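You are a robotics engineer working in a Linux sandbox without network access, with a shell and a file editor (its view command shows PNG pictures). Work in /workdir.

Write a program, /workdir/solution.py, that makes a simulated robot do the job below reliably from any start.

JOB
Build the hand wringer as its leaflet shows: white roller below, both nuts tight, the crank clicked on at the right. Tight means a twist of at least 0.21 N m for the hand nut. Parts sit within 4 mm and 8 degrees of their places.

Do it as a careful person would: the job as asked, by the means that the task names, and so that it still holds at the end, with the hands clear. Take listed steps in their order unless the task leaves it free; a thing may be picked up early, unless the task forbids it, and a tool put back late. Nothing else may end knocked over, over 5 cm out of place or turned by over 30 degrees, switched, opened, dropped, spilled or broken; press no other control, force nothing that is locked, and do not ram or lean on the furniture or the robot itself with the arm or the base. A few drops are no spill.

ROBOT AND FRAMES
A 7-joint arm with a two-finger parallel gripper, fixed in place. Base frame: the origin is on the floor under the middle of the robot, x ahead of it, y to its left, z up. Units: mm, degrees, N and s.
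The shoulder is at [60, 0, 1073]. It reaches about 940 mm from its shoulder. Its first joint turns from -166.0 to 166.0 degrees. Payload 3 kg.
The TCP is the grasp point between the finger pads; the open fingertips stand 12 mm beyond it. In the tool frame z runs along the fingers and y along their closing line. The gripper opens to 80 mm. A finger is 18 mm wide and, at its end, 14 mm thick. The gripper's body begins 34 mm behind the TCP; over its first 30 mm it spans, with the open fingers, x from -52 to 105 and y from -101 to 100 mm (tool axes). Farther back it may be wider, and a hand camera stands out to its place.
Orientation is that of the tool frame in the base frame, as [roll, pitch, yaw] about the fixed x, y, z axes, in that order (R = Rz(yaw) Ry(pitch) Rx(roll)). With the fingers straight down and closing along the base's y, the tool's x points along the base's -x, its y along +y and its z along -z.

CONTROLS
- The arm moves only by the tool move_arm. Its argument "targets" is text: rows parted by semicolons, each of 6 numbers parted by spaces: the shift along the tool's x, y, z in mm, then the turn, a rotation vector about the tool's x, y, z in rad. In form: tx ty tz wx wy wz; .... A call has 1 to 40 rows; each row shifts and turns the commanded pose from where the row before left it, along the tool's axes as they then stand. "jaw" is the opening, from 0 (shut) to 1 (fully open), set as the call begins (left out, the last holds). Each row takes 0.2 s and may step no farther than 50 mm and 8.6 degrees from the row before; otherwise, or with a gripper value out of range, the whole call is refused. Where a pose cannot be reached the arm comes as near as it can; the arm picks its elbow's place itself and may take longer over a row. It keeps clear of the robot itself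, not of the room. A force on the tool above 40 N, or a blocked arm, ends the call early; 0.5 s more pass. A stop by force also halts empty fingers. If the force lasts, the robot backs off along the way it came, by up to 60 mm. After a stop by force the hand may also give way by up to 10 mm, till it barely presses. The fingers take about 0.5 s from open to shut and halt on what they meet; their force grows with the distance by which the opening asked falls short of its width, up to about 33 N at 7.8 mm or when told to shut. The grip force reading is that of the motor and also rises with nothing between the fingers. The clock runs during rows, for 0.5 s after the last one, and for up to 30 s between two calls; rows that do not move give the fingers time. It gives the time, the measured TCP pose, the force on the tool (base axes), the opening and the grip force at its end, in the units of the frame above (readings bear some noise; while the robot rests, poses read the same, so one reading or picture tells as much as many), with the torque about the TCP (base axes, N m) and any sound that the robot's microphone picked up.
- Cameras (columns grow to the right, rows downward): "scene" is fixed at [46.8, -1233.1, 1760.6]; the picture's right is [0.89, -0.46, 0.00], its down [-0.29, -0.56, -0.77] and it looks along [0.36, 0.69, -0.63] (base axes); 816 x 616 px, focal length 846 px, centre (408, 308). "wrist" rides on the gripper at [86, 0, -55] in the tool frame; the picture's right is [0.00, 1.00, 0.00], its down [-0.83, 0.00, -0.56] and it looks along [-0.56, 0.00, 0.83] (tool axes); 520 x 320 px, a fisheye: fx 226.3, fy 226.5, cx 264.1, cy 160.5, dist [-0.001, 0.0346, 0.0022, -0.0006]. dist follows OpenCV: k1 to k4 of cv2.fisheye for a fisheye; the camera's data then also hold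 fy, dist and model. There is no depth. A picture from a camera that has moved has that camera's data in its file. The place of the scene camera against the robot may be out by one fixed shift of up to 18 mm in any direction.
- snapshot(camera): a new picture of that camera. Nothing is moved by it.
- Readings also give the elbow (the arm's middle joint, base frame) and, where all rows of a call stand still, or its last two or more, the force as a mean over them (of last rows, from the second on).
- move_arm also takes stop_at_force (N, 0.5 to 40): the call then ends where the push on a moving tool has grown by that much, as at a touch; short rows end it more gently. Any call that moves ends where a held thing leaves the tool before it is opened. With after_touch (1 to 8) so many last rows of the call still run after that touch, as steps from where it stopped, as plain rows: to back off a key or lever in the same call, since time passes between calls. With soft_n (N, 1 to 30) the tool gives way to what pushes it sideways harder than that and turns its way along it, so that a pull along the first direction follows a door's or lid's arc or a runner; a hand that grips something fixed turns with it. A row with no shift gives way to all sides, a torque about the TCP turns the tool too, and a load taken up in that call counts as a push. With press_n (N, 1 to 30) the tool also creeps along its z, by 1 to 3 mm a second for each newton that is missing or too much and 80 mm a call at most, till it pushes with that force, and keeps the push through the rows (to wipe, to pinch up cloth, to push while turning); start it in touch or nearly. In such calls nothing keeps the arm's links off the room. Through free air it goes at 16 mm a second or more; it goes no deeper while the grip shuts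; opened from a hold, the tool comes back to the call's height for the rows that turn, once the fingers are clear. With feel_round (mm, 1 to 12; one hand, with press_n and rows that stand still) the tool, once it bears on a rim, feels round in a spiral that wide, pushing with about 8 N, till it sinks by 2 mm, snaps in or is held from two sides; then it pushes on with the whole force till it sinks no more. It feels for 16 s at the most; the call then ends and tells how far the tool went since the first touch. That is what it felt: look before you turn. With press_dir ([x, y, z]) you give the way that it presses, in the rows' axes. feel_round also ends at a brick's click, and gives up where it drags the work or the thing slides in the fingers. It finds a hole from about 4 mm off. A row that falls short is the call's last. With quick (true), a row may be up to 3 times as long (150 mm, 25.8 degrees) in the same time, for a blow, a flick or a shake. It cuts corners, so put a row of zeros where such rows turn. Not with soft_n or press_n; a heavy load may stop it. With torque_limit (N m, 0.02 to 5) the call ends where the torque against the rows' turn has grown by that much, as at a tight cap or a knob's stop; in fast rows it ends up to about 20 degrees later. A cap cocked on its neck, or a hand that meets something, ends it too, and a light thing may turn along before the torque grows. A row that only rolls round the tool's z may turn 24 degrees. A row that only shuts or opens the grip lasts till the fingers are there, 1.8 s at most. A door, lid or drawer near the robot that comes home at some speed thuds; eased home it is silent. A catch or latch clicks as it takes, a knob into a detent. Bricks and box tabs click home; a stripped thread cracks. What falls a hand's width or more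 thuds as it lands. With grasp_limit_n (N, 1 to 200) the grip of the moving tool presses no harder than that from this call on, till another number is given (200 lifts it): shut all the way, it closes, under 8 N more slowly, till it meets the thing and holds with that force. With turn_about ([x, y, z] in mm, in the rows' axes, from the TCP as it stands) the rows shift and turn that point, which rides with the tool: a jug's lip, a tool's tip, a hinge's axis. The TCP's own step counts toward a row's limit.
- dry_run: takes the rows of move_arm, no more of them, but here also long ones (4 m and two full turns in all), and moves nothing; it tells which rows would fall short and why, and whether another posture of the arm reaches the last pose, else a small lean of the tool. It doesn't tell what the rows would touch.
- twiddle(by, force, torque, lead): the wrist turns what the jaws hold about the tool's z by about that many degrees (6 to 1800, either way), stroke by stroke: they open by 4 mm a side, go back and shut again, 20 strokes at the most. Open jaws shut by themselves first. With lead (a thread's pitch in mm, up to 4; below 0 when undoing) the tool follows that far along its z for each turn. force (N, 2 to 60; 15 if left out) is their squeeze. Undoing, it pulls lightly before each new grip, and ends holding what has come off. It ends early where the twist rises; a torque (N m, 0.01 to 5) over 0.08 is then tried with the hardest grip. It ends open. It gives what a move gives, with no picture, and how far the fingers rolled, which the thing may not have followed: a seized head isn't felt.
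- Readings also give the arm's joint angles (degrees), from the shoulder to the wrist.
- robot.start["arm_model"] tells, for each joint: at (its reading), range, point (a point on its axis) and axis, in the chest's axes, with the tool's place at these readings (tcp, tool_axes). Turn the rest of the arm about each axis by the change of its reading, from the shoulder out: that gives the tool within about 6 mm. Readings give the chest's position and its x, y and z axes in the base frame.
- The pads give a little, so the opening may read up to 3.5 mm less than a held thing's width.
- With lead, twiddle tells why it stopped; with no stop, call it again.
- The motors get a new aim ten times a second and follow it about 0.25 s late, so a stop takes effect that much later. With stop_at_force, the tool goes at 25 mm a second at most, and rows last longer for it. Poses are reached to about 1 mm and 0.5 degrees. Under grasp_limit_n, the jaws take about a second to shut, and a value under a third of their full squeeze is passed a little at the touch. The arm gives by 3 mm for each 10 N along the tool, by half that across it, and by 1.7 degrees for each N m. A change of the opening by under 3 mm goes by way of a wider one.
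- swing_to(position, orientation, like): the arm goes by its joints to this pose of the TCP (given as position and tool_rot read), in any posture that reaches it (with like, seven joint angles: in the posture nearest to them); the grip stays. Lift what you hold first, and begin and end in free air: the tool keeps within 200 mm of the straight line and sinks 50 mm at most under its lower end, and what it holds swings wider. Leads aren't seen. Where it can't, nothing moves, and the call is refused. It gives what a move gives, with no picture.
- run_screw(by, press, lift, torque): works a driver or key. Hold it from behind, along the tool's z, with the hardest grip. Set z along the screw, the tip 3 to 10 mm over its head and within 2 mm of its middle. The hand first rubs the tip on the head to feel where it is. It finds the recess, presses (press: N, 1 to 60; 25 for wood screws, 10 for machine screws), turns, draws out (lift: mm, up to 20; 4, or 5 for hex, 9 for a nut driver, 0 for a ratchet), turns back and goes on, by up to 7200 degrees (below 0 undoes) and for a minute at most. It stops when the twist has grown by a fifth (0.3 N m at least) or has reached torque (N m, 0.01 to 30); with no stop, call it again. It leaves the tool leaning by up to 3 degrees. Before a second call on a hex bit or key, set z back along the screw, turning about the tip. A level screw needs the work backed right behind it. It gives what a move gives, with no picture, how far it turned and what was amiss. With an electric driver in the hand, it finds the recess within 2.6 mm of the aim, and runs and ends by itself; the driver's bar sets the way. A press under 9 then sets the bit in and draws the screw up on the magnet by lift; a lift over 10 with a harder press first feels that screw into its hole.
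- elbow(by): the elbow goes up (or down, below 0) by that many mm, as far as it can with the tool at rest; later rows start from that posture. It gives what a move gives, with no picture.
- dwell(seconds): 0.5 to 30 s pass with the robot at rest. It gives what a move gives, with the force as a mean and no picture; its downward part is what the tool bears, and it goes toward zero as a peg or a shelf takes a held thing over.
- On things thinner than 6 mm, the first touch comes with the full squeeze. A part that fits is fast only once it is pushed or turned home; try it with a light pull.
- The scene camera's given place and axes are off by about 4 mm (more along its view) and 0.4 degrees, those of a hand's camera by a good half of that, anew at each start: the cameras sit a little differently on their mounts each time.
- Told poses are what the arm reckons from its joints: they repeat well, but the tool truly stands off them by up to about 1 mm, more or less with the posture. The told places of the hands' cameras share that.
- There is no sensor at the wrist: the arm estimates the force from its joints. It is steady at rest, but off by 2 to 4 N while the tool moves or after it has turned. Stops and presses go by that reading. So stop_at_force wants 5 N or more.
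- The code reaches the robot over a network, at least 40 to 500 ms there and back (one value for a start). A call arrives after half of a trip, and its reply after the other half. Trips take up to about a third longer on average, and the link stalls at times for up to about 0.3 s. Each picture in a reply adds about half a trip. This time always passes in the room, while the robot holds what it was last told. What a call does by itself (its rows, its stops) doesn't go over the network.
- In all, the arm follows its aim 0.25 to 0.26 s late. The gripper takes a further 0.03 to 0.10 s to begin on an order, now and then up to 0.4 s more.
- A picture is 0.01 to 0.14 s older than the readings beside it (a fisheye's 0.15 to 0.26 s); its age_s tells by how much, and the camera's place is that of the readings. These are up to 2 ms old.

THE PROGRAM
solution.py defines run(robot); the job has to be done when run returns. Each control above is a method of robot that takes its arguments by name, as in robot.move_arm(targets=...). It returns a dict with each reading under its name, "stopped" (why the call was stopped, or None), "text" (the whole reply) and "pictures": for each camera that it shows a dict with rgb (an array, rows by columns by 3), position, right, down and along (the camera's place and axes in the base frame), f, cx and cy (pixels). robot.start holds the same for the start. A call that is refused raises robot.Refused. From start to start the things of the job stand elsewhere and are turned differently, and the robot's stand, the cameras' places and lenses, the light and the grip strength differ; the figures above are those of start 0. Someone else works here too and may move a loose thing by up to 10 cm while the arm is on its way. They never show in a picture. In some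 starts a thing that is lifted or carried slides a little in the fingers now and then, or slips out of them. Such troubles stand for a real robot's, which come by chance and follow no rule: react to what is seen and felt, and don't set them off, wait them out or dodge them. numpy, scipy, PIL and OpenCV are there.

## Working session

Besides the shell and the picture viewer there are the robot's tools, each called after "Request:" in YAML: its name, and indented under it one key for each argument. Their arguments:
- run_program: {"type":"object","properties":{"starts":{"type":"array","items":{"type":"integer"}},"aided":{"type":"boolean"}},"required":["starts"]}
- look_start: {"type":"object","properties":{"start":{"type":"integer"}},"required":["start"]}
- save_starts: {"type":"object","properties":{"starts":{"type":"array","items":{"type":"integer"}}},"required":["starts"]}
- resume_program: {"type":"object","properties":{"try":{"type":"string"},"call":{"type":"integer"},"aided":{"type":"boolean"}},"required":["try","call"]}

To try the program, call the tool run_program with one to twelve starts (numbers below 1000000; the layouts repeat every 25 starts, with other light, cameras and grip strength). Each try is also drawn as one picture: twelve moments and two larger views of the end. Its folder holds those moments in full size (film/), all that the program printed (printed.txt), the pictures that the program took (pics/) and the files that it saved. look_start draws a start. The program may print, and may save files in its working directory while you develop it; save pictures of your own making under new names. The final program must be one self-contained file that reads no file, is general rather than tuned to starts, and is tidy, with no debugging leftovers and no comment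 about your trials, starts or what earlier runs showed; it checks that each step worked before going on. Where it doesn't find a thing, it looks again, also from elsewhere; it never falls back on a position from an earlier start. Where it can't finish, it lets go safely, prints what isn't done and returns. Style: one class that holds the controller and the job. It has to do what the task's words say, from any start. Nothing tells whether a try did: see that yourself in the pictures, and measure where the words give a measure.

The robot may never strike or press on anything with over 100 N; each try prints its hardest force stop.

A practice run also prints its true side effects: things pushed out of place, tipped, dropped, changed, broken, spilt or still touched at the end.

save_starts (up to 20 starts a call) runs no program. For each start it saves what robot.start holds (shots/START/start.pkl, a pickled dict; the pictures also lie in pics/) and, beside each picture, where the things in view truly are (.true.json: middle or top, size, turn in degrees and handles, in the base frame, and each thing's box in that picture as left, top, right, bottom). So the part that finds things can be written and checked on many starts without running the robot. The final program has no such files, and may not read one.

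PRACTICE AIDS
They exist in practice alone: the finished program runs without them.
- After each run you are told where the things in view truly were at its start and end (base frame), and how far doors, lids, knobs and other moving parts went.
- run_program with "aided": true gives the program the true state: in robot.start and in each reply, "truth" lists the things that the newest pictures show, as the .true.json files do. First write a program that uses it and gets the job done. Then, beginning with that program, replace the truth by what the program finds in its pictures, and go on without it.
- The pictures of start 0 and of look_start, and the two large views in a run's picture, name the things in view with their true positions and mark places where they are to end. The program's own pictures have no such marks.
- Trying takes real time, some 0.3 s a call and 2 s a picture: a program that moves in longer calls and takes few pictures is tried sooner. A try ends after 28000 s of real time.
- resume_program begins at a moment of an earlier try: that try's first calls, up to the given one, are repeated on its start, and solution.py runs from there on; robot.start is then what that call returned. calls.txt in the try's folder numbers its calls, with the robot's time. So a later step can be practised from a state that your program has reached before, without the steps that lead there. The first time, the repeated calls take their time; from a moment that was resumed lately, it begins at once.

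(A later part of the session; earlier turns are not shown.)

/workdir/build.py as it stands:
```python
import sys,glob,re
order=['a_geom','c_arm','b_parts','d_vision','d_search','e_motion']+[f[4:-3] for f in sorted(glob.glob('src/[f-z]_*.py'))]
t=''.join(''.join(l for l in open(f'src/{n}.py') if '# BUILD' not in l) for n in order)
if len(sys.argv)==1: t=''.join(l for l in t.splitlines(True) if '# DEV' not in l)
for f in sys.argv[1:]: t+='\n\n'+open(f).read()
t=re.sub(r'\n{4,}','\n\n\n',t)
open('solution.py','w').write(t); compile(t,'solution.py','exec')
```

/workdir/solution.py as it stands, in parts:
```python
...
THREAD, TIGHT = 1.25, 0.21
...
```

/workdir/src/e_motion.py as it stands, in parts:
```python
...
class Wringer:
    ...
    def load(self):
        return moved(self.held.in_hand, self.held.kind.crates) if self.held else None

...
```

```bash
cd /workdir; for n in 29 18 19 28; do echo "== $n"; ./lh 021_start$n . 190 | grep -B14 -A5 "not seen in its place" | grep -vE "^offset|^collect" | cut -c1-170; done
```

```text
== 29
   c216 t403 move_  [-378.6 -82.0 57.6] F [0.43 0.00 -1.10] w 24.00  
 #64 held pressure pad [-378.4 -82.1 44.4 -0.28 0.28 76.1] score 0.25 pics [56]
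   slide [-0.19 0.02 0.32 0.02 0.36 -0.00] [0.25 0.25 0.21 0.21] truth off [-0.52 -0.55 0.38]
   c219 t410 swing  [-126.8 -0.43 230.0] F [0.35 -0.49 -0.20] w 0.00 {'stopped': 'the held thing left the tool', 'heard': 'thud'} 
   c220 t411 move_ jaw=1.00 [-128.0 -0.79 230.0] F [0.49 -0.78 -0.20] w 80.00  
 #65 frame frame [-0.09 0.29 -0.00 -0.00 0.00 0.01] score 0.45 L1424 pics [57]
 #66 built pressure pad [-125.5 -0.38 125.2 0.02 -0.06 0.46] score 0.04 pics [57]
  truth pressure pad [-180.7 -3.87 12.0] 0 114.00 [742.0, 768.0]
 #67 frame frame [0.07 -0.16 0.01 -0.00 0.00 0.02] score 0.46 L2935 pics [57, 58]
 #68 built pressure pad [-125.1 -0.02 125.5 -0.00 -0.05 0.41] score 0.05 pics [57, 58]
  truth pressure pad [-180.7 -3.65 12.0] 0 114.00 [742.0, 768.0]
 #69 frame frame [-0.04 -0.08 -0.01 -0.00 -0.00 0.02] score 0.47 L4497 pics [57, 58, 59]
 #70 built pressure pad [-125.0 -0.05 125.5 0.01 -0.06 0.50] score 0.04 pics [57, 58, 59]
  truth pressure pad [-180.7 -3.51 12.0] 0 114.00 [742.0, 768.0]
TROUBLE the left pressure pad is not seen in its place
 #71 found pressure pad [-180.4 -4.35 -0.35 -0.01 -0.00 159.6] score 0.38 pics [60, 61]
   c238 t461 move_ jaw=0.33 [-203.5 -28.4 88.4] F [0.92 0.78 -0.20] w 25.90  
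   c242 t467 move_  [-193.5 -23.1 65.7] F [0.71 -0.28 0.90] w 25.90  
--
   c311 t568 move_  [-221.8 -239.1 61.2] F [-1.34 0.07 -1.10] w 21.10  
 #89 held buffer [-222.4 -238.5 44.2 -0.48 -0.97 0.92] score 0.51 pics [79]
   slide [-1.08 0.01 0.69 -0.00 1.20 0.00] [0.51 0.49 0.51 0.36] truth off [0.58 -0.34 0.53]
   c314 t574 swing  [-133.8 -9.13 230.6] F [0.28 0.28 -1.40] w 0.00 {'stopped': 'the held thing left the tool', 'heard': 'thud'} 
   c315 t576 move_ jaw=1.00 [-134.5 -9.27 231.2] F [-0.71 0.42 -0.00] w 80.00  
 #90 frame frame [-0.15 0.49 0.02 0.00 0.00 0.00] score 0.42 L1258 pics [80]
 #91 built buffer [-124.5 0.28 136.9 -0.05 0.06 0.02] score 0.04 pics [80]
  truth buffer [-172.9 -68.5 8.87] 0 148.00 [742.0, 762.0]
 #92 frame frame [0.06 -0.28 0.03 -0.00 -0.00 0.02] score 0.43 L2769 pics [80, 81]
 #93 built buffer [-124.6 0.41 136.7 -0.06 0.05 0.02] score 0.03 pics [80, 81]
  truth buffer [-173.0 -68.1 8.84] 0 148.00 [742.0, 762.0]
 #94 frame frame [-0.00 -0.19 -0.04 -0.00 -0.00 0.04] score 0.44 L4263 pics [80, 81, 82]
 #95 built buffer [-124.7 0.27 136.6 -0.04 0.04 0.05] score 0.02 pics [80, 81, 82]
  truth buffer [-173.0 -67.8 8.88] 0 148.00 [742.0, 762.0]
TROUBLE the left buffer is not seen in its place
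 #96 found buffer [-172.7 -68.3 -0.32 0.02 0.00 -0.39] score 0.52 pics [83, 84]
   c333 t609 move_ jaw=0.50 [-175.1 -87.7 89.8] F [0.57 -0.42 -0.70] w 40.00  
 #97 kept buffer [-172.7 -67.9 -0.73 0.02 -0.01 -0.24] score 0.54 pics [85, 86]
== 18
   c187 t370 move_  [-371.2 -236.4 58.6] F [1.99 2.68 -1.80] w 24.20  
 #60 held pressure pad [-371.3 -236.9 45.1 0.03 0.06 45.0] score 0.21 pics [49]
   slide [0.40 0.04 0.44 0.01 0.12 0.01] [0.21 0.24 0.19 0.18] truth off [0.01 -0.58 0.69]
   c190 t378 swing  [-131.6 -4.13 230.5] F [2.26 1.55 0.80] w 0.00 {'stopped': 'the held thing left the tool', 'heard': 'thud'} 
   c191 t380 move_ jaw=1.00 [-132.1 -4.20 230.7] F [1.56 1.41 0.80] w 80.00  
 #61 frame frame [-0.50 0.49 0.05 0.00 0.00 -0.03] score 0.44 L1374 pics [50]
 #62 built pressure pad [-124.5 0.19 124.9 -0.03 0.07 -0.67] score 0.05 pics [50]
  truth pressure pad [-179.8 -33.0 12.3] 0 -70.00 [742.0, 768.0]
 #63 frame frame [0.08 -0.33 0.00 0.00 -0.00 0.05] score 0.46 L2939 pics [50, 51]
 #64 built pressure pad [-124.7 0.24 124.5 -0.07 0.10 -0.58] score 0.07 pics [50, 51]
  truth pressure pad [-179.9 -32.5 12.3] 0 -70.00 [742.0, 768.0]
 #65 frame frame [0.00 -0.19 -0.06 -0.00 -0.00 0.03] score 0.47 L4519 pics [50, 51, 52]
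 #66 built pressure pad [-124.7 0.33 124.3 -0.09 0.08 -0.47] score 0.06 pics [50, 51, 52]
  truth pressure pad [-179.9 -32.2 12.3] 0 -70.00 [742.0, 768.0]
TROUBLE the left pressure pad is not seen in its place
 #67 found pressure pad [-180.7 -31.7 -0.62 0.01 0.01 155.4] score 0.39 pics [53, 54]
   c209 t429 move_ jaw=0.41 [-200.4 -41.1 94.0] F [1.91 2.05 0.40] w 33.20  
   c213 t436 move_  [-188.4 -45.6 58.9] F [-0.42 0.99 0.90] w 33.20  
== 19
   c57 t130 move_ stop_at_force=10 [-207.8 -53.5 27.4] F [-0.71 -0.85 -0.30] w 42.50  
   c58 t132 move_ jaw=0.00 [-207.8 -53.7 27.3] F [-0.64 -0.64 -0.60] w 24.50 g 42.30  
   c59 t133 move_  [-207.4 -55.0 71.8] F [0.36 -0.92 -0.80] w 24.50  
 #22 held bearing block [-207.6 -54.6 44.0 -0.08 -0.03 173.4] score 0.49 pics [18]
   slide [-0.27 0.21 -0.19 0.03 0.22 0.11] [0.49 0.49 0.47 0.49] truth off [0.41 -0.35 -0.75]
   c61 t135 move_  [-208.4 -60.7 101.2] F [1.06 -1.34 -0.50] w 24.50  
   c63 t140 swing  [-142.8 -4.25 270.3] F [0.36 -1.48 -0.40] w 0.00 {'stopped': 'the held thing left the tool', 'heard': 'thud'} 
   c64 t141 move_ jaw=1.00 [-145.2 -4.68 270.0] F [0.00 -0.85 -0.50] w 80.00  
 #23 frame frame [-0.23 -0.34 -0.00 -0.00 0.00 0.08] score 0.47 L1059 pics [19]
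 #24 built bearing block [-124.8 0.49 150.1 -0.08 0.04 0.40] score 0.02 pics [19]
 #25 frame frame [0.34 -0.04 0.02 -0.00 0.00 0.00] score 0.46 L3065 pics [19, 20]
 #26 built bearing block [-125.2 0.91 119.0 -0.14 0.05 0.02] score 0.03 pics [19, 20]
 #27 frame frame [-0.01 0.11 0.03 -0.00 0.00 -0.05] score 0.46 L4740 pics [19, 20, 21]
 #28 built bearing block [-125.3 0.06 127.3 -0.23 0.06 1.39] score 0.03 pics [19, 20, 21]
TROUBLE the left lower block is not seen in its place
 #29 found bearing block [-189.5 -58.0 12.4 24.6 90.0 -60.1] score 0.44 pics [22, 23]
   c85 t178 move_ jaw=0.41 [-199.6 -177.9 101.5] F [-0.71 0.42 -0.10] w 33.20  
 #30 kept bearing block [-175.0 -189.9 -0.30 0.01 0.01 147.5] score 0.44 pics [24, 25]
== 28
 #120 held crank [323.3 -5.05 43.9 -0.19 -1.19 150.8] score 0.49 pics [105]
   slide [0.68 -0.03 -0.42 -0.03 1.33 -0.06] [0.49 0.49 0.35 0.17] truth off [0.86 -1.01 2.70]
   c540 swing_to REFUSED it found no way there; nothing moved
   c541 t1074 swing  [277.9 -0.34 83.7] F [-0.20 -3.10 -1.40] w 0.00 {'stopped': 'the held thing left the tool'} 
   c542 t1075 move_ jaw=1.00 [277.9 -0.14 83.7] F [-0.30 -3.10 -1.70] w 80.00  
 #121 frame frame [-0.28 0.14 -0.06 0.00 0.00 0.01] score 0.38 L1008 pics [106]
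 #122 built crank [159.7 -0.07 77.7 90.1 54.6 90.1] score 0.04 pics [106]
  truth crank [212.1 19.7 10.6] 87 -146.00 [738.0, 767.0]
 #123 frame frame [-0.74 0.50 -0.04 0.00 0.00 -0.03] score 0.38 L2145 pics [106, 107]
 #124 built crank [163.7 0.52 77.3 89.7 -47.5 90.4] score 0.05 pics [106, 107]
  truth crank [212.8 19.3 10.6] 87 -146.00 [738.0, 767.0]
 #125 frame frame [-0.14 0.13 -0.06 0.00 0.00 -0.03] score 0.38 L3275 pics [106, 107, 108]
 #126 built crank [163.7 0.36 77.1 89.8 -47.9 90.3] score 0.05 pics [106, 107, 108]
  truth crank [213.0 19.3 10.7] 87 -146.00 [738.0, 767.0]
TROUBLE the crank is not seen in its place
 #127 found crank [222.5 57.9 10.7 90.0 0.02 -56.3] score 0.30 pics [110, 109]
   c563 t1112 move_ jaw=0.45 [227.6 2.16 105.3] F [-0.40 -1.90 1.00] w 36.00  
   c567 t1118 move_  [234.8 -0.11 59.3] F [0.60 -1.90 -1.40] w 36.00  
```

```bash
cd /workdir && cat > dev/slips.py <<'EOF'
import glob,re,sys
for p in sorted(sum((glob.glob(f'/workdir/runs/{a}*/log.txt') for a in sys.argv[1:]),[])):
    L=open(p).read().splitlines()
    for i,l in enumerate(L):
        if 'left the tool' in l and l.startswith('   c'):
            h=next((x for x in L[i::-1] if ' kept ' in x),''); f=next((x for x in L[i:] if ' found ' in x),'')
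            g=lambda x:' '.join(x.split()[2:]).split(' score')[0]
            print(p.split('/')[-2],l.split()[0],l.split()[2],re.search(r'\[.*?\]',l)[0],'| from',g(h)[:38],'| to',g(f))
EOF
python dev/slips.py 01 02; grep -c REFUSED runs/021*/log.txt; grep -h "hardest" runs/021*/log.txt | head -3;  for r in runs/021_*; do echo $r $(grep -c feel_round $r/log.txt) $(grep -c "^drag" $r/log.txt) $(grep -c " gone " $r/log.txt) $(grep calibrations $r/log.txt) $(grep "^twist" $r/log.txt | cut -d' ' -f2); done
```

```text
010_start4 c298 swing [-235.5 -55.9 231.5] | from buffer [-313.1 -121.9 -0.39 0.02 0.00  | to 
018_start17 c401 swing [283.4 -151.6 88.5] | from crank [270.9 -139.5 0.56 0.04 -0.03 -1 | to crank [206.5 -117.9 10.9 90.0 -0.00 -11.3]
018_start17 c461 swing [281.2 -118.9 92.9] | from crank [283.9 -165.5 0.62 0.02 0.02 116 | to crank [316.3 -179.9 1.08 0.01 0.03 130.0]
019_start3 c619 swing [439.6 -21.9 249.3] | from crank [357.4 -43.2 -0.20 0.07 -0.00 15 | to crank [374.3 -96.8 12.2 90.0 -0.01 19.5]
019_start8 c57 swing [-163.5 -82.1 240.1] | from bearing block [-191.3 -189.9 -0.45 0.0 | to bearing block [-184.7 -175.2 -0.01 0.00 0.00 93.2]
020_start0 c323 swing [443.0 -36.7 59.9] | from top beam [446.9 -14.7 -1.23 8.39 2.38  | to top beam [456.7 -17.3 -1.36 2.88 2.65 70.6]
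020_start0 c549 swing [273.5 -72.3 89.4] | from crank [294.0 -113.4 0.07 0.08 0.00 166 | to crank [323.8 -142.8 10.9 -90.0 0.01 154.0]
021_start13 c421 swing [289.0 10.4 89.3] | from hand nut [272.7 29.6 -0.11 -0.01 0.00  | to hand nut [280.3 21.9 0.16 -0.00 0.00 13.7]
021_start13 c446 swing [306.7 -12.4 89.1] | from hand nut [273.0 30.8 0.04 -0.01 0.00 1 | to hand nut [294.8 4.12 0.16 0.00 -0.00 12.1]
021_start18 c190 swing [-131.6 -4.13 230.5] | from pressure pad [-371.6 -236.7 0.23 -0.01 | to pressure pad [-180.7 -31.7 -0.62 0.01 0.01 155.4]
021_start19 c63 swing [-142.8 -4.25 270.3] | from bearing block [-207.1 -53.4 -0.67 0.01 | to bearing block [-189.5 -58.0 12.4 24.6 90.0 -60.1]
021_start19 c262 swing [-281.8 -67.5 230.7] | from pressure pad [-359.6 -123.6 0.08 -0.00 | to pressure pad [-352.6 -116.6 -0.15 -0.00 0.01 92.9]
021_start28 c541 swing [277.9 -0.34 83.7] | from crank [318.6 -3.15 -0.12 0.03 -0.06 15 | to crank [222.5 57.9 10.7 90.0 0.02 -56.3]
021_start29 c219 swing [-126.8 -0.43 230.0] | from pressure pad [-378.8 -81.4 -0.31 0.01  | to pressure pad [-180.4 -4.35 -0.35 -0.01 -0.00 159.6]
021_start29 c314 swing [-133.8 -9.13 230.6] | from buffer [-221.9 -238.5 -0.85 0.02 -0.00 | to buffer [-172.7 -68.3 -0.32 0.02 0.00 -0.39]
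runs/021_start10/log.txt:0
runs/021_start11/log.txt:0
runs/021_start13/log.txt:0
runs/021_start18/log.txt:0
runs/021_start19/log.txt:0
runs/021_start22/log.txt:2
runs/021_start23/log.txt:1
runs/021_start26/log.txt:2
runs/021_start27/log.txt:0
runs/021_start28/log.txt:2
runs/021_start29/log.txt:0
runs/021_start42/log.txt:1
runs/021_start10 1 0 1 calibrations [0.75 0.75] 0.06 0.44 0.57 0.01 0.44
runs/021_start11 1 0 1 calibrations [0.79 0.79] -0.03 0.53 0.05 0.49
runs/021_start13 2 0 0 calibrations [0.80 0.80] 0.05 0.14 0.45 0.18 0.37 0.39
runs/021_start18 2 2 0 calibrations [0.80 0.80] -0.01 0.31 0.32 0.30 0.46 0.43 0.39
runs/021_start19 1 0 0 calibrations [0.77 0.77] 0.62 0.37 0.58
runs/021_start22 5 0 1 calibrations [0.79 0.79] 0.49 0.08 0.43 0.56
runs/021_start23 1 0 2 calibrations [0.78 0.78] 0.15 0.40 0.56 0.35 0.60
runs/021_start26 4 0 0 calibrations [0.78 0.78] 0.23 0.49 0.19 0.58
runs/021_start27 3 0 0 calibrations [0.77 0.77] 0.06 0.55 0.07 0.56
runs/021_start28 2 1 0 calibrations [0.78 0.78] 0.51 0.00 0.47
runs/021_start29 3 0 0 calibrations [0.78 0.78] 0.72 0.21 0.55
runs/021_start42 2 0 0 calibrations [0.80 0.80] 0.12 0.58 0.15 0.47
```

```bash
cd /workdir && ./lh 021_start18 "torques|^twist|twidd|truth hand|built hand|jaw=0.00" 250 | tail -48
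```

```text
   torques [0.10 -0.05 0.01 -0.04 -0.18 -0.08]
   c458 t996 move_ jaw=0.00 [-125.1 -20.4 186.8] F [0.78 2.90 -0.60] w 32.20 g 30.70  
   torques [-0.21 -0.15 -0.08 -0.01 -0.16 -0.10 -0.18 -0.12 -0.22 -0.21 -0.20 -0.27]
twist -0.01 -0.04
   torques [-0.05 -0.07 0.10 -0.02 -0.08 -0.03]
   c479 t1020 move_ jaw=0.00 [-125.5 -20.4 186.8] F [1.69 -1.98 -0.70] w 32.20 g 31.50  
   torques [-0.02 -0.07 0.04 0.10 0.05 0.12 -0.11 -0.06 0.27 0.30 0.14 0.11]
twist 0.31 -0.03
   torques [0.03 -0.01 -0.11 -0.08 0.00 -0.12]
   c500 t1043 move_ jaw=0.00 [-125.2 -20.8 187.2] F [0.71 -0.85 -2.00] w 31.60 g 31.20  
   torques [0.20 0.13 0.15 0.13 -0.28 0.34 0.20 0.20 -0.05 -0.03 -0.18 -0.11]
twist 0.32 -0.05
   torques [0.03 0.01 0.02 -0.09 -0.10 -0.03]
   c521 t1066 move_ jaw=0.00 [-125.7 -20.6 186.5] F [0.50 1.20 -0.50] w 31.60 g 30.70  
   torques [0.26 0.17 0.18 -0.04 -0.14 0.18 0.28 0.09 0.10 -0.09 -0.37 0.16]
twist 0.30 -0.03
   c541 t1101 twidd by=360 lead=1.25 torque=0.21 [-125.1 -20.7 186.6] F [0.64 0.78 -0.60] w 50.60 {'stopped': 'the twist at the wrist rose to the torque asked for', 'mean force': [0.99, 0.01, -0.98], 'fingers rolled': 2.0, 'strokes': 2} 
 #122 built hand nut [-124.6 -20.6 172.6 -0.11 -0.08 24.4] score 0.37 pics [107]
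  truth hand nut [-124.4 -19.8 180.1] 0 -109.00 [915.0, 932.0]
   torques [-0.13 0.00 -0.15 -0.23 -0.04 -0.11]
   c555 t1118 move_ jaw=0.00 [-124.3 -20.6 187.6] F [4.04 2.18 0.00] w 31.60 g 31.10  
   torques [0.38 0.30 0.13 0.07 -0.03 0.16 0.33 0.14 0.03 0.10 -0.04 -0.24]
twist 0.46 -0.11
   c580 t1151 move_ jaw=0.00 [367.7 34.7 14.2] F [1.20 -0.22 0.20] w 31.60 g 31.00  
 #126 built hand nut [124.9 20.5 179.2 0.04 0.08 54.7] score 0.36 pics [112]
  truth hand nut [-124.4 -19.8 180.1] 0 -110.00 [915.0, 932.0]
  truth hand nut [125.3 21.3 188.3] 0 163.00 [922.0, 939.0]
   c598 t1244 twidd by=1080 lead=1.25 torque=0.21 [125.5 20.2 191.1] F [1.63 1.48 -0.90] w 50.20 {'mean force': [2.0, 0.03, -1.22], 'fingers rolled': 1070.0, 'strokes': 7} 
 #128 built hand nut [124.7 20.7 176.7 0.06 -0.01 11.8] score 0.34 pics [113]
  truth hand nut [-123.8 -20.3 180.2] 0 -110.00 [915.0, 932.0]
  truth hand nut [126.6 20.1 184.3] 0 172.00 [919.0, 936.0]
   c605 t1320 twidd by=1080 lead=1.25 torque=0.21 [125.9 20.1 188.1] F [0.01 3.68 -0.80] w 50.40 {'mean force': [3.1, 2.63, -0.45], 'fingers rolled': 1070.0, 'strokes': 7} 
 #130 built hand nut [124.7 20.5 173.0 0.10 0.05 18.2] score 0.34 pics [114]
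  truth hand nut [-123.7 -20.3 180.2] 0 -110.00 [915.0, 932.0]
  truth hand nut [126.7 20.2 180.3] 0 -176.00 [915.0, 932.0]
   c612 t1345 twidd by=469 lead=1.25 torque=0.21 [125.0 20.8 187.6] F [1.42 1.98 -1.20] w 48.80 {'stopped': 'the twist at the wrist rose to the torque asked for', 'mean force': [2.51, 0.52, -0.8], 'fingers rolled': 32.0, 'strokes': 2} 
 #132 built hand nut [125.4 20.7 172.0 -0.07 0.01 43.5] score 0.27 pics [115]
  truth hand nut [-123.4 -19.7 180.2] 0 -110.00 [915.0, 932.0]
  truth hand nut [126.3 20.2 180.3] 0 143.00 [915.0, 932.0]
   torques [0.01 -0.07 0.06 -0.03 0.11 -0.07]
   c626 t1362 move_ jaw=0.00 [126.0 20.8 186.8] F [1.41 -1.98 1.20] w 31.60 g 30.90  
   torques [0.27 0.43 0.44 0.29 0.30 0.01 -0.09 -0.18 0.37 0.20 0.12 0.01]
twist 0.43 0.00
   torques [0.05 0.01 -0.04 0.01 -0.08 -0.01]
   c647 t1385 move_ jaw=0.00 [125.6 21.1 187.3] F [0.84 -2.12 0.10] w 32.20 g 31.10  
   torques [0.07 -0.11 0.31 0.44 0.27 0.16 -0.11 -0.08 0.10 0.26 -0.04 0.14]
twist 0.39 -0.01
   c672 t1417 move_ jaw=0.00 [365.8 -93.9 16.5] F [0.21 0.35 -1.90] w 21.00 g 31.00  
```

```bash
cd /workdir && for r in runs/02[01]_*; do grep -o " g [0-9.]*" $r/log.txt | sed -n 3p; done | sort | tr '\n' ' '; cat > dev/q.py <<'EOF'
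import sys; sys.path.insert(0,'/workdir/dev'); from sub import sub
sub('h_build','''                if felt[-1] > 2.1 * TIGHT or min(felt[-2:]) > 1.5 * TIGHT:''',
'''                if any(min(felt[-strokes:]) > margin * TIGHT for strokes, margin in ((1, 2.1), (2, 1.5), (3, 1.3))):''',
'''except (Trouble, self.robot.Refused) as trouble:''','''except (Trouble, ValueError, self.robot.Refused) as trouble:''')
EOF
python dev/q.py; python build.py && wc solution.py && python -m pyflakes solution.py; awk 'length>125' solution.py | wc -l; grep -nE "LOG|SEEN|MARK|TRUTH|KEEP|OFF\(" solution.py; grep -n "^class\|^def run\|print(" solution.py
```

```text
 g 21.20  g 22.90  g 23.80  g 25.10  g 26.60  g 28.00  g 29.00  g 29.20  g 29.30  g 29.40  g 30.80  g 31.30  g 32.80  g 32.90  g 35.70  g 37.00  g 38.80  g 38.90  g 39.00  g 39.20  g 42.00  g 44.80  g 45.00  1787 11863 96869 solution.py
9
848:class Trouble(Exception):
852:class Lost(Trouble):
856:class Upset(Trouble):
860:class Barred(Trouble):
864:class Wringer:
1760:                print(f"Trying again: {trouble}.")
1778:            print("The wringer is built.")
1780:            print(f"Stopped: {trouble}. Not done: {', '.join(step.name for step in to_do)}.")
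1786:def run(robot):
python3.13: No module named pyflakes
```

```bash
cd /workdir && for r in runs/02[01]_*; do echo $(grep -o " g [0-9.]*" $r/log.txt | sed -n 3p) $r $(grep "^twist" $r/log.txt | cut -d' ' -f2); done | sort; grep -h "truth hand" runs/021_start18/log.txt | head -0; python - <<'EOF'
import json,glob
print([t for t in json.load(open(glob.glob('/workdir/shots/0/**/*scene*.true.json',recursive=True)[0])) if 'nut' in t['name']][:1])
EOF
```

```text
g 21.20 runs/021_start13 0.05 0.14 0.45 0.18 0.37 0.39
g 22.90 runs/020_start15 0.16 0.53 0.11 0.60
g 23.80 runs/021_start42 0.12 0.58 0.15 0.47
g 25.10 runs/020_start12 -0.02 0.43 0.62 0.11 0.56
g 26.60 runs/020_start24 0.30 0.54 0.60
g 28.00 runs/020_start5 -0.09 0.46
g 29.00 runs/020_start9
g 29.20 runs/020_start16 -0.00 0.62 0.29 0.48
g 29.30 runs/020_start6 0.54 0.02 0.55
g 29.40 runs/020_start14 0.05 0.45 0.41 0.53
g 30.80 runs/020_start20
g 31.30 runs/021_start18 -0.01 0.31 0.32 0.30 0.46 0.43 0.39
g 32.80 runs/020_start0 0.15 0.55 0.53
g 32.90 runs/021_start27 0.06 0.55 0.07 0.56
g 35.70 runs/021_start23 0.15 0.40 0.56 0.35 0.60
g 37.00 runs/021_start26 0.23 0.49 0.19 0.58
g 38.80 runs/020_start7 0.60 0.67
g 38.90 runs/021_start11 -0.03 0.53 0.05 0.49
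g 39.00 runs/021_start10 0.06 0.44 0.57 0.01 0.44
g 39.20 runs/021_start22 0.49 0.08 0.43 0.56
g 42.00 runs/021_start19 0.62 0.37 0.58
g 44.80 runs/021_start29 0.72 0.21 0.55
g 45.00 runs/021_start28 0.51 0.00 0.47
runs/020_start21Traceback (most recent call last):
  File "<stdin>", line 2, in <module>
TypeError: string indices must be integers, not 'str'
```

Request:
run_program:
  starts: [105,109,114,120,121,115,100,106,107,112,116,124]

```text
start 105: the program ran to its end; ended at 1616 s after 768 calls; force stops 0; side effects: none; picture: runs/022_start105/film.png
truly, at the start (base frame, mm): drain pan middle [30.0, 609.0, 752.0], turned 0.0 degrees; bearing block middle [-40.0, 366.0, 762.0], turned 86.0 degrees; bearing block middle [-16.0, 547.0, 762.0], turned 27.0 degrees; bearing block middle [37.0, 539.0, 762.0], turned -9.0 degrees; bearing block middle [15.0, 343.0, 762.0], turned 129.0 degrees; pressure pad middle [138.0, 462.0, 755.0], turned 56.0 degrees; buffer middle [15.0, 705.0, 740.0], turned -38.0 degrees; pressure pad middle [-121.0, 365.0, 751.0], turned -46.0 degrees; buffer middle [75.0, 679.0, 740.0], turned 57.0 degrees; drive roller middle [343.0, 454.0, 765.0], turned 90.0 degrees; top roller middle [330.0, 379.0, 765.0], turned 90.0 degrees; top beam middle [786.0, 476.0, 748.0], turned 168.0 degrees; hand nut middle [514.0, 587.0, 750.0], turned -24.0 degrees; hand nut middle [633.0, 629.0, 750.0], turned 21.0 degrees; crank middle [553.0, 512.0, 771.0], turned -124.0 degrees; wringer board middle [330.0, 499.0, 747.0], turned 0.0 degrees
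truly, at the end (base frame, mm): bearing block middle [454.0, 583.0, 848.0], turned -1.0 degrees; bearing block middle [454.0, 583.0, 807.0], turned -1.0 degrees; buffer middle [454.0, 584.0, 890.0], turned 53.0 degrees; pressure pad middle [454.0, 583.0, 881.0], turned 179.0 degrees; top roller middle [330.0, 585.0, 861.0], turned -91.0 degrees; top beam middle [330.0, 586.0, 908.0], turned -1.0 degrees; hand nut middle [455.0, 604.0, 923.0], turned -62.0 degrees; crank middle [512.0, 585.0, 793.0], turned 89.0 degrees; wringer frame middle [329.0, 585.0, 835.0], turned -1.0 degrees; wringer board middle [330.0, 499.0, 747.0], turned 0.0 degrees; wringer leaflet middle [385.0, 793.0, 863.0], turned 3.0 degrees
The wringer is built.

start 109: the program ran to its end; ended at 1267 s after 667 calls; force stops 1, the hardest at 40 N; side effects: none; picture: runs/022_start109/film.png
truly, at the start (base frame, mm): drain pan middle [763.0, -28.0, 752.0], turned -135.0 degrees; bearing block middle [651.0, 83.0, 762.0], turned 128.0 degrees; bearing block middle [590.0, 31.0, 762.0], turned 142.0 degrees; bearing block middle [750.0, 58.0, 762.0], turned -152.0 degrees; bearing block middle [619.0, 200.0, 762.0], turned -104.0 degrees; pressure pad middle [831.0, 120.0, 750.0], turned 152.0 degrees; buffer middle [454.0, 91.0, 740.0], turned -142.0 degrees; pressure pad middle [869.0, -25.0, 748.0], turned 173.0 degrees; buffer middle [746.0, 166.0, 752.0], turned -161.0 degrees; drive roller middle [432.0, -139.0, 765.0], turned -45.0 degrees; top roller middle [388.0, -77.0, 765.0], turned -45.0 degrees; top beam middle [224.0, -439.0, 749.0], turned -47.0 degrees; hand nut middle [403.0, -349.0, 750.0], turned -155.0 degrees; hand nut middle [358.0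, -465.0, 750.0], turned -50.0 degrees; crank middle [276.0, -302.0, 771.0], turned -164.0 degrees; wringer frame middle [533.0, -222.0, 835.0], turned -135.0 degrees
truly, at the end (base frame, mm): drain pan middle [533.0, -221.0, 766.0], turned -135.0 degrees; bearing block middle [444.0, -310.0, 807.0], turned 45.0 degrees; bearing block middle [621.0, -134.0, 807.0], turned -135.0 degrees; bearing block middle [621.0, -133.0, 848.0], turned -135.0 degrees; bearing block middle [444.0, -310.0, 848.0], turned -135.0 degrees; pressure pad middle [444.0, -310.0, 881.0], turned -135.0 degrees; buffer middle [443.0, -310.0, 890.0], turned -110.0 degrees; pressure pad middle [622.0, -133.0, 881.0], turned -135.0 degrees; buffer middle [623.0, -132.0, 890.0], turned -30.0 degrees; drive roller middle [522.0, -232.0, 820.0], turned -45.0 degrees; top roller middle [533.0, -220.0, 861.0], turned -45.0 degrees; top beam middle [531.0, -222.0, 908.0], turned 45.0 degrees; hand nut middle [607.0, -119.0, 923.0], turned -75.0 degrees; hand nut middle [458.0, -325.0, 923.0], turned 155.0 degrees; crank middle [403.0, -351.0, 793.0], turned 136.0 degrees; wringer frame middle [533.0, -222.0, 835.0], turned -135.0 degrees
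Trying again: the drain pan slipped out of the fingers.
Trying again: the pressure pad slipped out of the fingers.
Trying again: the arm did not get there (the force on the tool passed its limit at 40 N (the readings are from after the stop); the commanded pose is now the measured one).
Trying again: the crank is not seen in its place.
The wringer is built.

start 114: the program ran to its end; ended at 1044 s after 481 calls; force stops 0; side effects: none; picture: runs/022_start114/film.png
truly, at the start (base frame, mm): drain pan middle [310.0, 692.0, 752.0], turned -45.0 degrees; bearing block middle [352.0, 775.0, 750.0], turned -61.0 degrees; bearing block middle [255.0, 543.0, 762.0], turned -40.0 degrees; bearing block middle [100.0, 738.0, 750.0], turned -20.0 degrees; bearing block middle [103.0, 526.0, 762.0], turned -70.0 degrees; pressure pad middle [194.0, 461.0, 755.0], turned -30.0 degrees; buffer middle [73.0, 690.0, 740.0], turned 40.0 degrees; pressure pad middle [148.0, 617.0, 755.0], turned -75.0 degrees; buffer middle [6.0, 626.0, 740.0], turned -134.0 degrees; drive roller middle [422.0, 361.0, 765.0], turned 45.0 degrees; top roller middle [360.0, 317.0, 765.0], turned 45.0 degrees; top beam middle [780.0, 83.0, 747.0], turned 16.0 degrees; hand nut middle [656.0, 338.0, 750.0], turned -132.0 degrees; hand nut middle [733.0, 301.0, 750.0], turned 53.0 degrees; crank middle [682.0, 260.0, 771.0], turned 136.0 degrees; wringer frame middle [505.0, 462.0, 835.0], turned -45.0 degrees
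truly, at the end (base frame, mm): drain pan middle [505.0, 462.0, 766.0], turned -45.0 degrees; bearing block middle [416.0, 550.0, 848.0], turned 135.0 degrees; bearing block middle [416.0, 551.0, 807.0], turned 135.0 degrees; bearing block middle [593.0, 374.0, 848.0], turned 135.0 degrees; bearing block middle [593.0, 374.0, 807.0], turned 135.0 degrees; pressure pad middle [416.0, 550.0, 881.0], turned -45.0 degrees; pressure pad middle [594.0, 374.0, 881.0], turned -45.0 degrees; buffer middle [594.0, 374.0, 890.0], turned 0.0 degrees; drive roller middle [515.0, 452.0, 820.0], turned 45.0 degrees; top roller middle [504.0, 462.0, 861.0], turned 45.0 degrees; top beam middle [504.0, 463.0, 908.0], turned 135.0 degrees; hand nut middle [608.0, 389.0, 923.0], turned 21.0 degrees; hand nut middle [401.0, 536.0, 923.0], turned -37.0 degrees; crank middle [634.0, 333.0, 793.0], turned -136.0 degrees; wringer frame middle [504.0, 462.0, 835.0], turned -45.0 degrees; wringer board middle [445.0, 402.0, 747.0], turned -45.0 degrees
The wringer is built.

start 120: the program ran to its end; ended at 1270 s after 554 calls; force stops 0; side effects: none; picture: runs/022_start120/film.png
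truly, at the start (base frame, mm): drain pan middle [750.0, 178.0, 752.0], turned -133.0 degrees; bearing block middle [453.0, 137.0, 762.0], turned -165.0 degrees; bearing block middle [520.0, 24.0, 762.0], turned -17.0 degrees; bearing block middle [591.0, 52.0, 762.0], turned 0.0 degrees; bearing block middle [564.0, 292.0, 750.0], turned 75.0 degrees; pressure pad middle [542.0, 129.0, 755.0], turned -86.0 degrees; buffer middle [499.0, 283.0, 740.0], turned 0.0 degrees; pressure pad middle [446.0, 77.0, 755.0], turned 62.0 degrees; buffer middle [562.0, 218.0, 752.0], turned 88.0 degrees; drive roller middle [554.0, -193.0, 765.0], turned 0.0 degrees; top roller middle [479.0, -180.0, 765.0], turned 0.0 degrees; top beam middle [580.0, -645.0, 747.0], turned -124.0 degrees; hand nut middle [733.0, -369.0, 750.0], turned 166.0 degrees; hand nut middle [739.0, -475.0, 750.0], turned 99.0 degrees; crank middle [571.0, -472.0, 771.0], turned -22.0 degrees
truly, at the end (base frame, mm): drain pan middle [685.0, -179.0, 766.0], turned 90.0 degrees; bearing block middle [684.0, -55.0, 848.0], turned 90.0 degrees; bearing block middle [684.0, -305.0, 807.0], turned -90.0 degrees; bearing block middle [684.0, -55.0, 807.0], turned 90.0 degrees; bearing block middle [684.0, -305.0, 848.0], turned -90.0 degrees; pressure pad middle [684.0, -55.0, 881.0], turned -90.0 degrees; buffer middle [683.0, -305.0, 890.0], turned 20.0 degrees; pressure pad middle [684.0, -305.0, 881.0], turned -90.0 degrees; drive roller middle [684.0, -194.0, 820.0], turned 0.0 degrees; top roller middle [684.0, -180.0, 861.0], turned -180.0 degrees; top beam middle [683.0, -180.0, 908.0], turned -90.0 degrees; hand nut middle [664.0, -55.0, 923.0], turned -91.0 degrees; hand nut middle [704.0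, -305.0, 923.0], turned -97.0 degrees; crank middle [683.0, -363.0, 793.0], turned 178.0 degrees; wringer frame middle [684.0, -180.0, 835.0], turned -90.0 degrees; wringer board middle [599.0, -180.0, 747.0], turned -90.0 degrees
The wringer is built.

start 121: the program ran to its end; ended at 1277 s after 717 calls; force stops 0; side effects: none; picture: runs/022_start121/film.png
truly, at the start (base frame, mm): drain pan middle [381.0, 622.0, 752.0], turned -45.0 degrees; bearing block middle [238.0, 653.0, 762.0], turned 144.0 degrees; bearing block middle [257.0, 385.0, 762.0], turned 91.0 degrees; bearing block middle [238.0, 542.0, 762.0], turned 66.0 degrees; bearing block middle [412.0, 511.0, 762.0], turned 45.0 degrees; pressure pad middle [180.0, 638.0, 743.0], turned -42.0 degrees; buffer middle [113.0, 584.0, 740.0], turned 112.0 degrees; pressure pad middle [432.0, 673.0, 748.0], turned -175.0 degrees; buffer middle [320.0, 452.0, 752.0], turned 101.0 degrees; drive roller middle [493.0, 291.0, 765.0], turned 45.0 degrees; top roller middle [431.0, 247.0, 765.0], turned 45.0 degrees; top beam middle [792.0, -41.0, 748.0], turned -44.0 degrees; hand nut middle [769.0, 255.0, 750.0], turned 50.0 degrees; hand nut middle [804.0, 168.0, 750.0], turned 46.0 degrees; crank middle [719.0, 184.0, 771.0], turned -52.0 degrees; wringer board middle [515.0, 332.0, 747.0], turned -45.0 degrees
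truly, at the end (base frame, mm): drain pan middle [576.0, 392.0, 766.0], turned -45.0 degrees; bearing block middle [664.0, 303.0, 848.0], turned -45.0 degrees; bearing block middle [664.0, 303.0, 807.0], turned -45.0 degrees; pressure pad middle [664.0, 303.0, 881.0], turned -45.0 degrees; buffer middle [663.0, 302.0, 890.0], turned 39.0 degrees; drive roller middle [586.0, 381.0, 820.0], turned 45.0 degrees; top roller middle [575.0, 391.0, 861.0], turned -135.0 degrees; top beam middle [576.0, 391.0, 908.0], turned -45.0 degrees; hand nut middle [678.0, 318.0, 923.0], turned -109.0 degrees; crank middle [704.0, 261.0, 793.0], turned -136.0 degrees; wringer frame middle [575.0, 392.0, 835.0], turned -45.0 degrees; wringer board middle [516.0, 332.0, 747.0], turned -45.0 degrees; wringer leaflet middle [763.0, 544.0, 863.0], turned -42.0 degrees; dryer ball middle [1056.0, -20.0, 756.0], turned -131.0 degrees
Trying again: the bearing block slipped out of the fingers.
Trying again: the blue roller is not seen in its place.
The wringer is built.

start 115: the program ran to its end; ended at 1238 s after 599 calls; force stops 0; side effects: none; picture: runs/022_start115/film.png
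truly, at the start (base frame, mm): drain pan middle [452.0, 480.0, 752.0], turned -45.0 degrees; bearing block middle [221.0, 482.0, 750.0], turned 60.0 degrees; bearing block middle [305.0, 569.0, 742.0], turned 66.0 degrees; bearing block middle [349.0, 205.0, 762.0], turned -93.0 degrees; bearing block middle [549.0, 515.0, 750.0], turned -130.0 degrees; pressure pad middle [382.0, 420.0, 755.0], turned -147.0 degrees; buffer middle [416.0, 282.0, 752.0], turned -27.0 degrees; pressure pad middle [162.0, 427.0, 742.0], turned -23.0 degrees; buffer middle [329.0, 515.0, 752.0], turned 152.0 degrees; drive roller middle [564.0, 149.0, 765.0], turned 45.0 degrees; top roller middle [501.0, 105.0, 765.0], turned 45.0 degrees; top beam middle [808.0, -150.0, 749.0], turned -41.0 degrees; hand nut middle [851.0, 130.0, 750.0], turned -29.0 degrees; hand nut middle [857.0, 3.0, 750.0], turned -38.0 degrees; crank middle [800.0, 41.0, 771.0], turned -95.0 degrees
truly, at the end (base frame, mm): drain pan middle [647.0, 250.0, 766.0], turned -45.0 degrees; bearing block middle [558.0, 338.0, 848.0], turned 135.0 degrees; bearing block middle [734.0, 161.0, 848.0], turned -45.0 degrees; bearing block middle [734.0, 161.0, 807.0], turned 135.0 degrees; bearing block middle [558.0, 338.0, 807.0], turned 135.0 degrees; pressure pad middle [558.0, 338.0, 881.0], turned -45.0 degrees; buffer middle [558.0, 338.0, 890.0], turned 17.0 degrees; pressure pad middle [734.0, 161.0, 881.0], turned -45.0 degrees; buffer middle [734.0, 161.0, 890.0], turned -14.0 degrees; drive roller middle [656.0, 239.0, 820.0], turned 45.0 degrees; top roller middle [647.0, 249.0, 861.0], turned 45.0 degrees; top beam middle [646.0, 250.0, 908.0], turned -45.0 degrees; hand nut middle [543.0, 324.0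, 923.0], turned 11.0 degrees; hand nut middle [749.0, 176.0, 923.0], turned -60.0 degrees; crank middle [774.0, 119.0, 793.0], turned -136.0 degrees; wringer frame middle [646.0, 250.0, 835.0], turned -45.0 degrees
The wringer is built.

start 100: the program ran to its end; ended at 1349 s after 555 calls; force stops 0; side effects: none; picture: runs/022_start100/film.png
truly, at the start (base frame, mm): drain pan middle [707.0, 151.0, 752.0], turned 74.0 degrees; bearing block middle [491.0, 166.0, 762.0], turned -26.0 degrees; bearing block middle [519.0, 234.0, 762.0], turned 117.0 degrees; bearing block middle [517.0, 290.0, 750.0], turned 178.0 degrees; bearing block middle [387.0, 230.0, 762.0], turned -164.0 degrees; pressure pad middle [524.0, 40.0, 755.0], turned 105.0 degrees; buffer middle [404.0, 165.0, 752.0], turned -48.0 degrees; pressure pad middle [366.0, -43.0, 748.0], turned -13.0 degrees; buffer middle [702.0, 6.0, 752.0], turned -64.0 degrees; drive roller middle [504.0, -193.0, 765.0], turned 0.0 degrees; top roller middle [429.0, -180.0, 765.0], turned 0.0 degrees; top beam middle [621.0, -627.0, 748.0], turned 166.0 degrees; hand nut middle [694.0, -405.0, 750.0], turned 83.0 degrees; hand nut middle [603.0, -461.0, 750.0], turned -177.0 degrees; crank middle [528.0, -447.0, 771.0], turned 76.0 degrees
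truly, at the end (base frame, mm): drain pan middle [634.0, -179.0, 766.0], turned -90.0 degrees; bearing block middle [633.0, -54.0, 807.0], turned 90.0 degrees; bearing block middle [633.0, -305.0, 807.0], turned 90.0 degrees; bearing block middle [633.0, -305.0, 848.0], turned 90.0 degrees; bearing block middle [633.0, -54.0, 848.0], turned 90.0 degrees; buffer middle [633.0, -304.0, 890.0], turned 87.0 degrees; pressure pad middle [633.0, -304.0, 881.0], turned -90.0 degrees; drive roller middle [633.0, -193.0, 820.0], turned 0.0 degrees; top roller middle [633.0, -181.0, 861.0], turned -180.0 degrees; top beam middle [633.0, -180.0, 908.0], turned 90.0 degrees; hand nut middle [613.0, -55.0, 923.0], turned 79.0 degrees; hand nut middle [654.0, -305.0, 923.0], turned -31.0 degrees; crank middle [634.0, -363.0, 792.0], turned 18.0 degrees; wringer frame middle [633.0, -180.0, 835.0], turned -90.0 degrees; wringer board middle [549.0, -180.0, 747.0], turned -90.0 degrees; wringer leaflet middle [845.0, -196.0, 863.0], turned -86.0 degrees
Trying again: the top beam slipped out of the fingers.
The wringer is built.

start 106: the program ran to its end; ended at 1126 s after 532 calls; force stops 0; side effects: none; picture: runs/022_start106/film.png
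truly, at the start (base frame, mm): drain pan middle [613.0, -649.0, 752.0], turned 50.0 degrees; bearing block middle [550.0, -500.0, 762.0], turned 34.0 degrees; bearing block middle [605.0, -420.0, 762.0], turned -106.0 degrees; bearing block middle [548.0, -313.0, 756.0], turned 11.0 degrees; bearing block middle [547.0, -407.0, 762.0], turned 117.0 degrees; pressure pad middle [674.0, -451.0, 755.0], turned -168.0 degrees; buffer middle [468.0, -308.0, 740.0], turned 13.0 degrees; pressure pad middle [608.0, -318.0, 749.0], turned -180.0 degrees; buffer middle [474.0, -521.0, 752.0], turned 55.0 degrees; drive roller middle [257.0, -454.0, 765.0], turned -90.0 degrees; top roller middle [270.0, -379.0, 765.0], turned -90.0 degrees; top beam middle [-148.0, -476.0, 749.0], turned -68.0 degrees; hand nut middle [91.0, -574.0, 750.0], turned -85.0 degrees; hand nut middle [22.0, -552.0, 750.0], turned 128.0 degrees; crank middle [16.0, -406.0, 771.0], turned -95.0 degrees; wringer board middle [270.0, -499.0, 747.0], turned 180.0 degrees
truly, at the end (base frame, mm): drain pan middle [270.0, -583.0, 766.0], turned 0.0 degrees; bearing block middle [395.0, -583.0, 807.0], turned -180.0 degrees; bearing block middle [395.0, -583.0, 848.0], turned -180.0 degrees; bearing block middle [144.0, -583.0, 848.0], turned -180.0 degrees; bearing block middle [144.0, -584.0, 807.0], turned -180.0 degrees; buffer middle [145.0, -584.0, 890.0], turned 148.0 degrees; pressure pad middle [145.0, -584.0, 881.0], turned 0.0 degrees; drive roller middle [255.0, -583.0, 820.0], turned -90.0 degrees; top roller middle [269.0, -583.0, 861.0], turned -90.0 degrees; top beam middle [270.0, -583.0, 908.0], turned 0.0 degrees; hand nut middle [145.0, -604.0, 923.0], turned -57.0 degrees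; crank middle [86.0, -583.0, 793.0], turned 89.0 degrees; wringer frame middle [270.0, -583.0, 835.0], turned -180.0 degrees; wringer board middle [270.0, -499.0, 747.0], turned 180.0 degrees; wringer leaflet middle [263.0, -812.0, 863.0], turned 175.0 degrees; dryer ball middle [-361.0, -632.0, 756.0], turned 94.0 degrees
The wringer is built.

start 107: the program ran to its end; ended at 1362 s after 620 calls; force stops 0; side effects: none; picture: runs/022_start107/film.png
truly, at the start (base frame, mm): drain pan middle [315.0, 733.0, 752.0], turned 103.0 degrees; bearing block middle [330.0, 466.0, 762.0], turned 128.0 degrees; bearing block middle [116.0, 570.0, 762.0], turned -110.0 degrees; bearing block middle [392.0, 623.0, 762.0], turned 147.0 degrees; bearing block middle [152.0, 715.0, 742.0], turned 152.0 degrees; pressure pad middle [221.0, 413.0, 755.0], turned 147.0 degrees; buffer middle [105.0, 642.0, 740.0], turned 177.0 degrees; pressure pad middle [146.0, 509.0, 755.0], turned -135.0 degrees; buffer middle [213.0, 583.0, 752.0], turned -96.0 degrees; drive roller middle [458.0, 326.0, 765.0], turned 45.0 degrees; top roller middle [395.0, 282.0, 765.0], turned 45.0 degrees; top beam middle [855.0, 108.0, 747.0], turned -129.0 degrees; hand nut middle [652.0, 246.0, 750.0], turned -150.0 degrees; hand nut middle [730.0, 197.0, 750.0], turned 165.0 degrees; crank middle [663.0, 102.0, 771.0], turned 158.0 degrees; wringer frame middle [540.0, 427.0, 835.0], turned -45.0 degrees
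truly, at the end (base frame, mm): drain pan middle [540.0, 427.0, 766.0], turned -45.0 degrees; bearing block middle [452.0, 516.0, 807.0], turned -45.0 degrees; bearing block middle [451.0, 515.0, 848.0], turned -45.0 degrees; bearing block middle [628.0, 337.0, 807.0], turned -45.0 degrees; bearing block middle [628.0, 337.0, 848.0], turned -45.0 degrees; pressure pad middle [452.0, 516.0, 881.0], turned 135.0 degrees; buffer middle [628.0, 338.0, 890.0], turned 101.0 degrees; pressure pad middle [627.0, 338.0, 881.0], turned 135.0 degrees; drive roller middle [550.0, 416.0, 820.0], turned 45.0 degrees; top roller middle [538.0, 428.0, 861.0], turned 45.0 degrees; top beam middle [540.0, 428.0, 908.0], turned -45.0 degrees; hand nut middle [437.0, 501.0, 923.0], turned 78.0 degrees; hand nut middle [642.0, 352.0, 923.0], turned 11.0 degrees; crank middle [669.0, 296.0, 793.0], turned 46.0 degrees; wringer frame middle [540.0, 427.0, 835.0], turned -45.0 degrees; wringer board middle [480.0, 367.0, 747.0], turned -45.0 degrees
The wringer is built.

start 112: the program ran to its end; ended at 1236 s after 587 calls; force stops 0; side effects: none; picture: runs/022_start112/film.png
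truly, at the start (base frame, mm): drain pan middle [278.0, 665.0, 752.0], turned 69.0 degrees; bearing block middle [44.0, 401.0, 756.0], turned -64.0 degrees; bearing block middle [55.0, 665.0, 742.0], turned 57.0 degrees; bearing block middle [237.0, 460.0, 762.0], turned 95.0 degrees; bearing block middle [83.0, 494.0, 762.0], turned 78.0 degrees; pressure pad middle [11.0, 588.0, 755.0], turned -177.0 degrees; buffer middle [100.0, 349.0, 740.0], turned 59.0 degrees; pressure pad middle [112.0, 708.0, 751.0], turned 102.0 degrees; buffer middle [211.0, 238.0, 740.0], turned 51.0 degrees; drive roller middle [351.0, 291.0, 765.0], turned 45.0 degrees; top roller middle [289.0, 247.0, 765.0], turned 45.0 degrees; top beam middle [682.0, -10.0, 746.0], turned 53.0 degrees; hand nut middle [619.0, 286.0, 750.0], turned 160.0 degrees; hand nut middle [691.0, 217.0, 750.0], turned -170.0 degrees; crank middle [623.0, 139.0, 771.0], turned 20.0 degrees; wringer board middle [374.0, 332.0, 747.0], turned -45.0 degrees
truly, at the end (base frame, mm): drain pan middle [434.0, 391.0, 766.0], turned -45.0 degrees; bearing block middle [346.0, 480.0, 848.0], turned -45.0 degrees; bearing block middle [523.0, 303.0, 848.0], turned 135.0 degrees; bearing block middle [345.0, 480.0, 807.0], turned -46.0 degrees; bearing block middle [522.0, 302.0, 807.0], turned 135.0 degrees; pressure pad middle [346.0, 480.0, 881.0], turned -45.0 degrees; buffer middle [523.0, 303.0, 890.0], turned -118.0 degrees; pressure pad middle [522.0, 303.0, 881.0], turned -45.0 degrees; drive roller middle [444.0, 381.0, 820.0], turned 45.0 degrees; top roller middle [435.0, 390.0, 861.0], turned 45.0 degrees; top beam middle [434.0, 392.0, 908.0], turned -45.0 degrees; hand nut middle [331.0, 465.0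, 923.0], turned -107.0 degrees; hand nut middle [537.0, 317.0, 923.0], turned 4.0 degrees; crank middle [563.0, 261.0, 793.0], turned -138.0 degrees; wringer frame middle [434.0, 391.0, 835.0], turned -45.0 degrees; wringer leaflet middle [626.0, 491.0, 863.0], turned -48.0 degrees
Trying again: the fingers met something on their way to the buffer.
Trying again: the fingers met something on their way to the buffer.
The wringer is built.

start 116: the program ran to its end; ended at 1261 s after 572 calls; force stops 0; side effects: none; picture: runs/022_start116/film.png
truly, at the start (base frame, mm): drain pan middle [291.0, 694.0, 752.0], turned -36.0 degrees; bearing block middle [477.0, 636.0, 742.0], turned 53.0 degrees; bearing block middle [361.0, 462.0, 762.0], turned 60.0 degrees; bearing block middle [289.0, 427.0, 762.0], turned -141.0 degrees; bearing block middle [88.0, 561.0, 750.0], turned 117.0 degrees; pressure pad middle [153.0, 508.0, 755.0], turned -143.0 degrees; buffer middle [411.0, 708.0, 740.0], turned 52.0 degrees; pressure pad middle [228.0, 612.0, 755.0], turned 71.0 degrees; buffer middle [235.0, 353.0, 740.0], turned 32.0 degrees; drive roller middle [493.0, 291.0, 765.0], turned 45.0 degrees; top roller middle [431.0, 247.0, 765.0], turned 45.0 degrees; top beam middle [797.0, 6.0, 749.0], turned -112.0 degrees; hand nut middle [715.0, 153.0, 750.0], turned 153.0 degrees; hand nut middle [827.0, 217.0, 750.0], turned -66.0 degrees; crank middle [645.0, 45.0, 771.0], turned 79.0 degrees; wringer frame middle [576.0, 392.0, 835.0], turned -45.0 degrees
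truly, at the end (base frame, mm): drain pan middle [576.0, 391.0, 769.0], turned 135.0 degrees; bearing block middle [664.0, 303.0, 848.0], turned -45.0 degrees; bearing block middle [487.0, 480.0, 807.0], turned -45.0 degrees; bearing block middle [664.0, 302.0, 807.0], turned 135.0 degrees; bearing block middle [487.0, 480.0, 848.0], turned -45.0 degrees; pressure pad middle [664.0, 302.0, 881.0], turned 135.0 degrees; buffer middle [664.0, 303.0, 890.0], turned 22.0 degrees; pressure pad middle [487.0, 480.0, 881.0], turned -45.0 degrees; buffer middle [488.0, 480.0, 890.0], turned 18.0 degrees; drive roller middle [586.0, 381.0, 820.0], turned 45.0 degrees; top roller middle [577.0, 391.0, 861.0], turned 45.0 degrees; top beam middle [576.0, 391.0, 908.0], turned -45.0 degrees; hand nut middle [473.0, 466.0, 923.0], turned 138.0 degrees; hand nut middle [678.0, 318.0, 923.0], turned 2.0 degrees; crank middle [704.0, 261.0, 793.0], turned -138.0 degrees; wringer frame middle [575.0, 392.0, 835.0], turned -45.0 degrees
The wringer is built.

start 124: the program ran to its end; ended at 1330 s after 548 calls; force stops 0; side effects: none; picture: runs/022_start124/film.png
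truly, at the start (base frame, mm): drain pan middle [381.0, 480.0, 752.0], turned -45.0 degrees; bearing block middle [275.0, 569.0, 762.0], turned -103.0 degrees; bearing block middle [243.0, 324.0, 762.0], turned -127.0 degrees; bearing block middle [373.0, 401.0, 762.0], turned -144.0 degrees; bearing block middle [96.0, 379.0, 762.0], turned 162.0 degrees; pressure pad middle [267.0, 421.0, 755.0], turned -134.0 degrees; buffer middle [204.0, 293.0, 752.0], turned -146.0 degrees; pressure pad middle [150.0, 465.0, 751.0], turned 87.0 degrees; buffer middle [349.0, 310.0, 752.0], turned -25.0 degrees; drive roller middle [493.0, 149.0, 765.0], turned 45.0 degrees; top roller middle [431.0, 105.0, 765.0], turned 45.0 degrees; top beam middle [882.0, -73.0, 748.0], turned 79.0 degrees; hand nut middle [741.0, 146.0, 750.0], turned -20.0 degrees; hand nut middle [764.0, 11.0, 750.0], turned 174.0 degrees; crank middle [689.0, -43.0, 771.0], turned 37.0 degrees; wringer board middle [515.0, 190.0, 747.0], turned -45.0 degrees
truly, at the end (base frame, mm): drain pan middle [576.0, 250.0, 766.0], turned 135.0 degrees; bearing block middle [664.0, 162.0, 807.0], turned -45.0 degrees; bearing block middle [487.0, 338.0, 807.0], turned -45.0 degrees; bearing block middle [664.0, 162.0, 848.0], turned -45.0 degrees; buffer middle [663.0, 161.0, 890.0], turned 19.0 degrees; pressure pad middle [664.0, 161.0, 881.0], turned -45.0 degrees; drive roller middle [584.0, 241.0, 820.0], turned 45.0 degrees; top roller middle [576.0, 249.0, 861.0], turned -135.0 degrees; top beam middle [575.0, 250.0, 908.0], turned -45.0 degrees; hand nut middle [678.0, 176.0, 923.0], turned 122.0 degrees; crank middle [704.0, 120.0, 792.0], turned -166.0 degrees; wringer frame middle [575.0,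 250.0, 835.0], turned -45.0 degrees; wringer board middle [515.0, 190.0, 747.0], turned -45.0 degrees; wringer leaflet middle [697.0, 451.0, 863.0], turned -50.0 degrees; dryer ball middle [1056.0, -162.0, 756.0], turned -131.0 degrees
The wringer is built.
```

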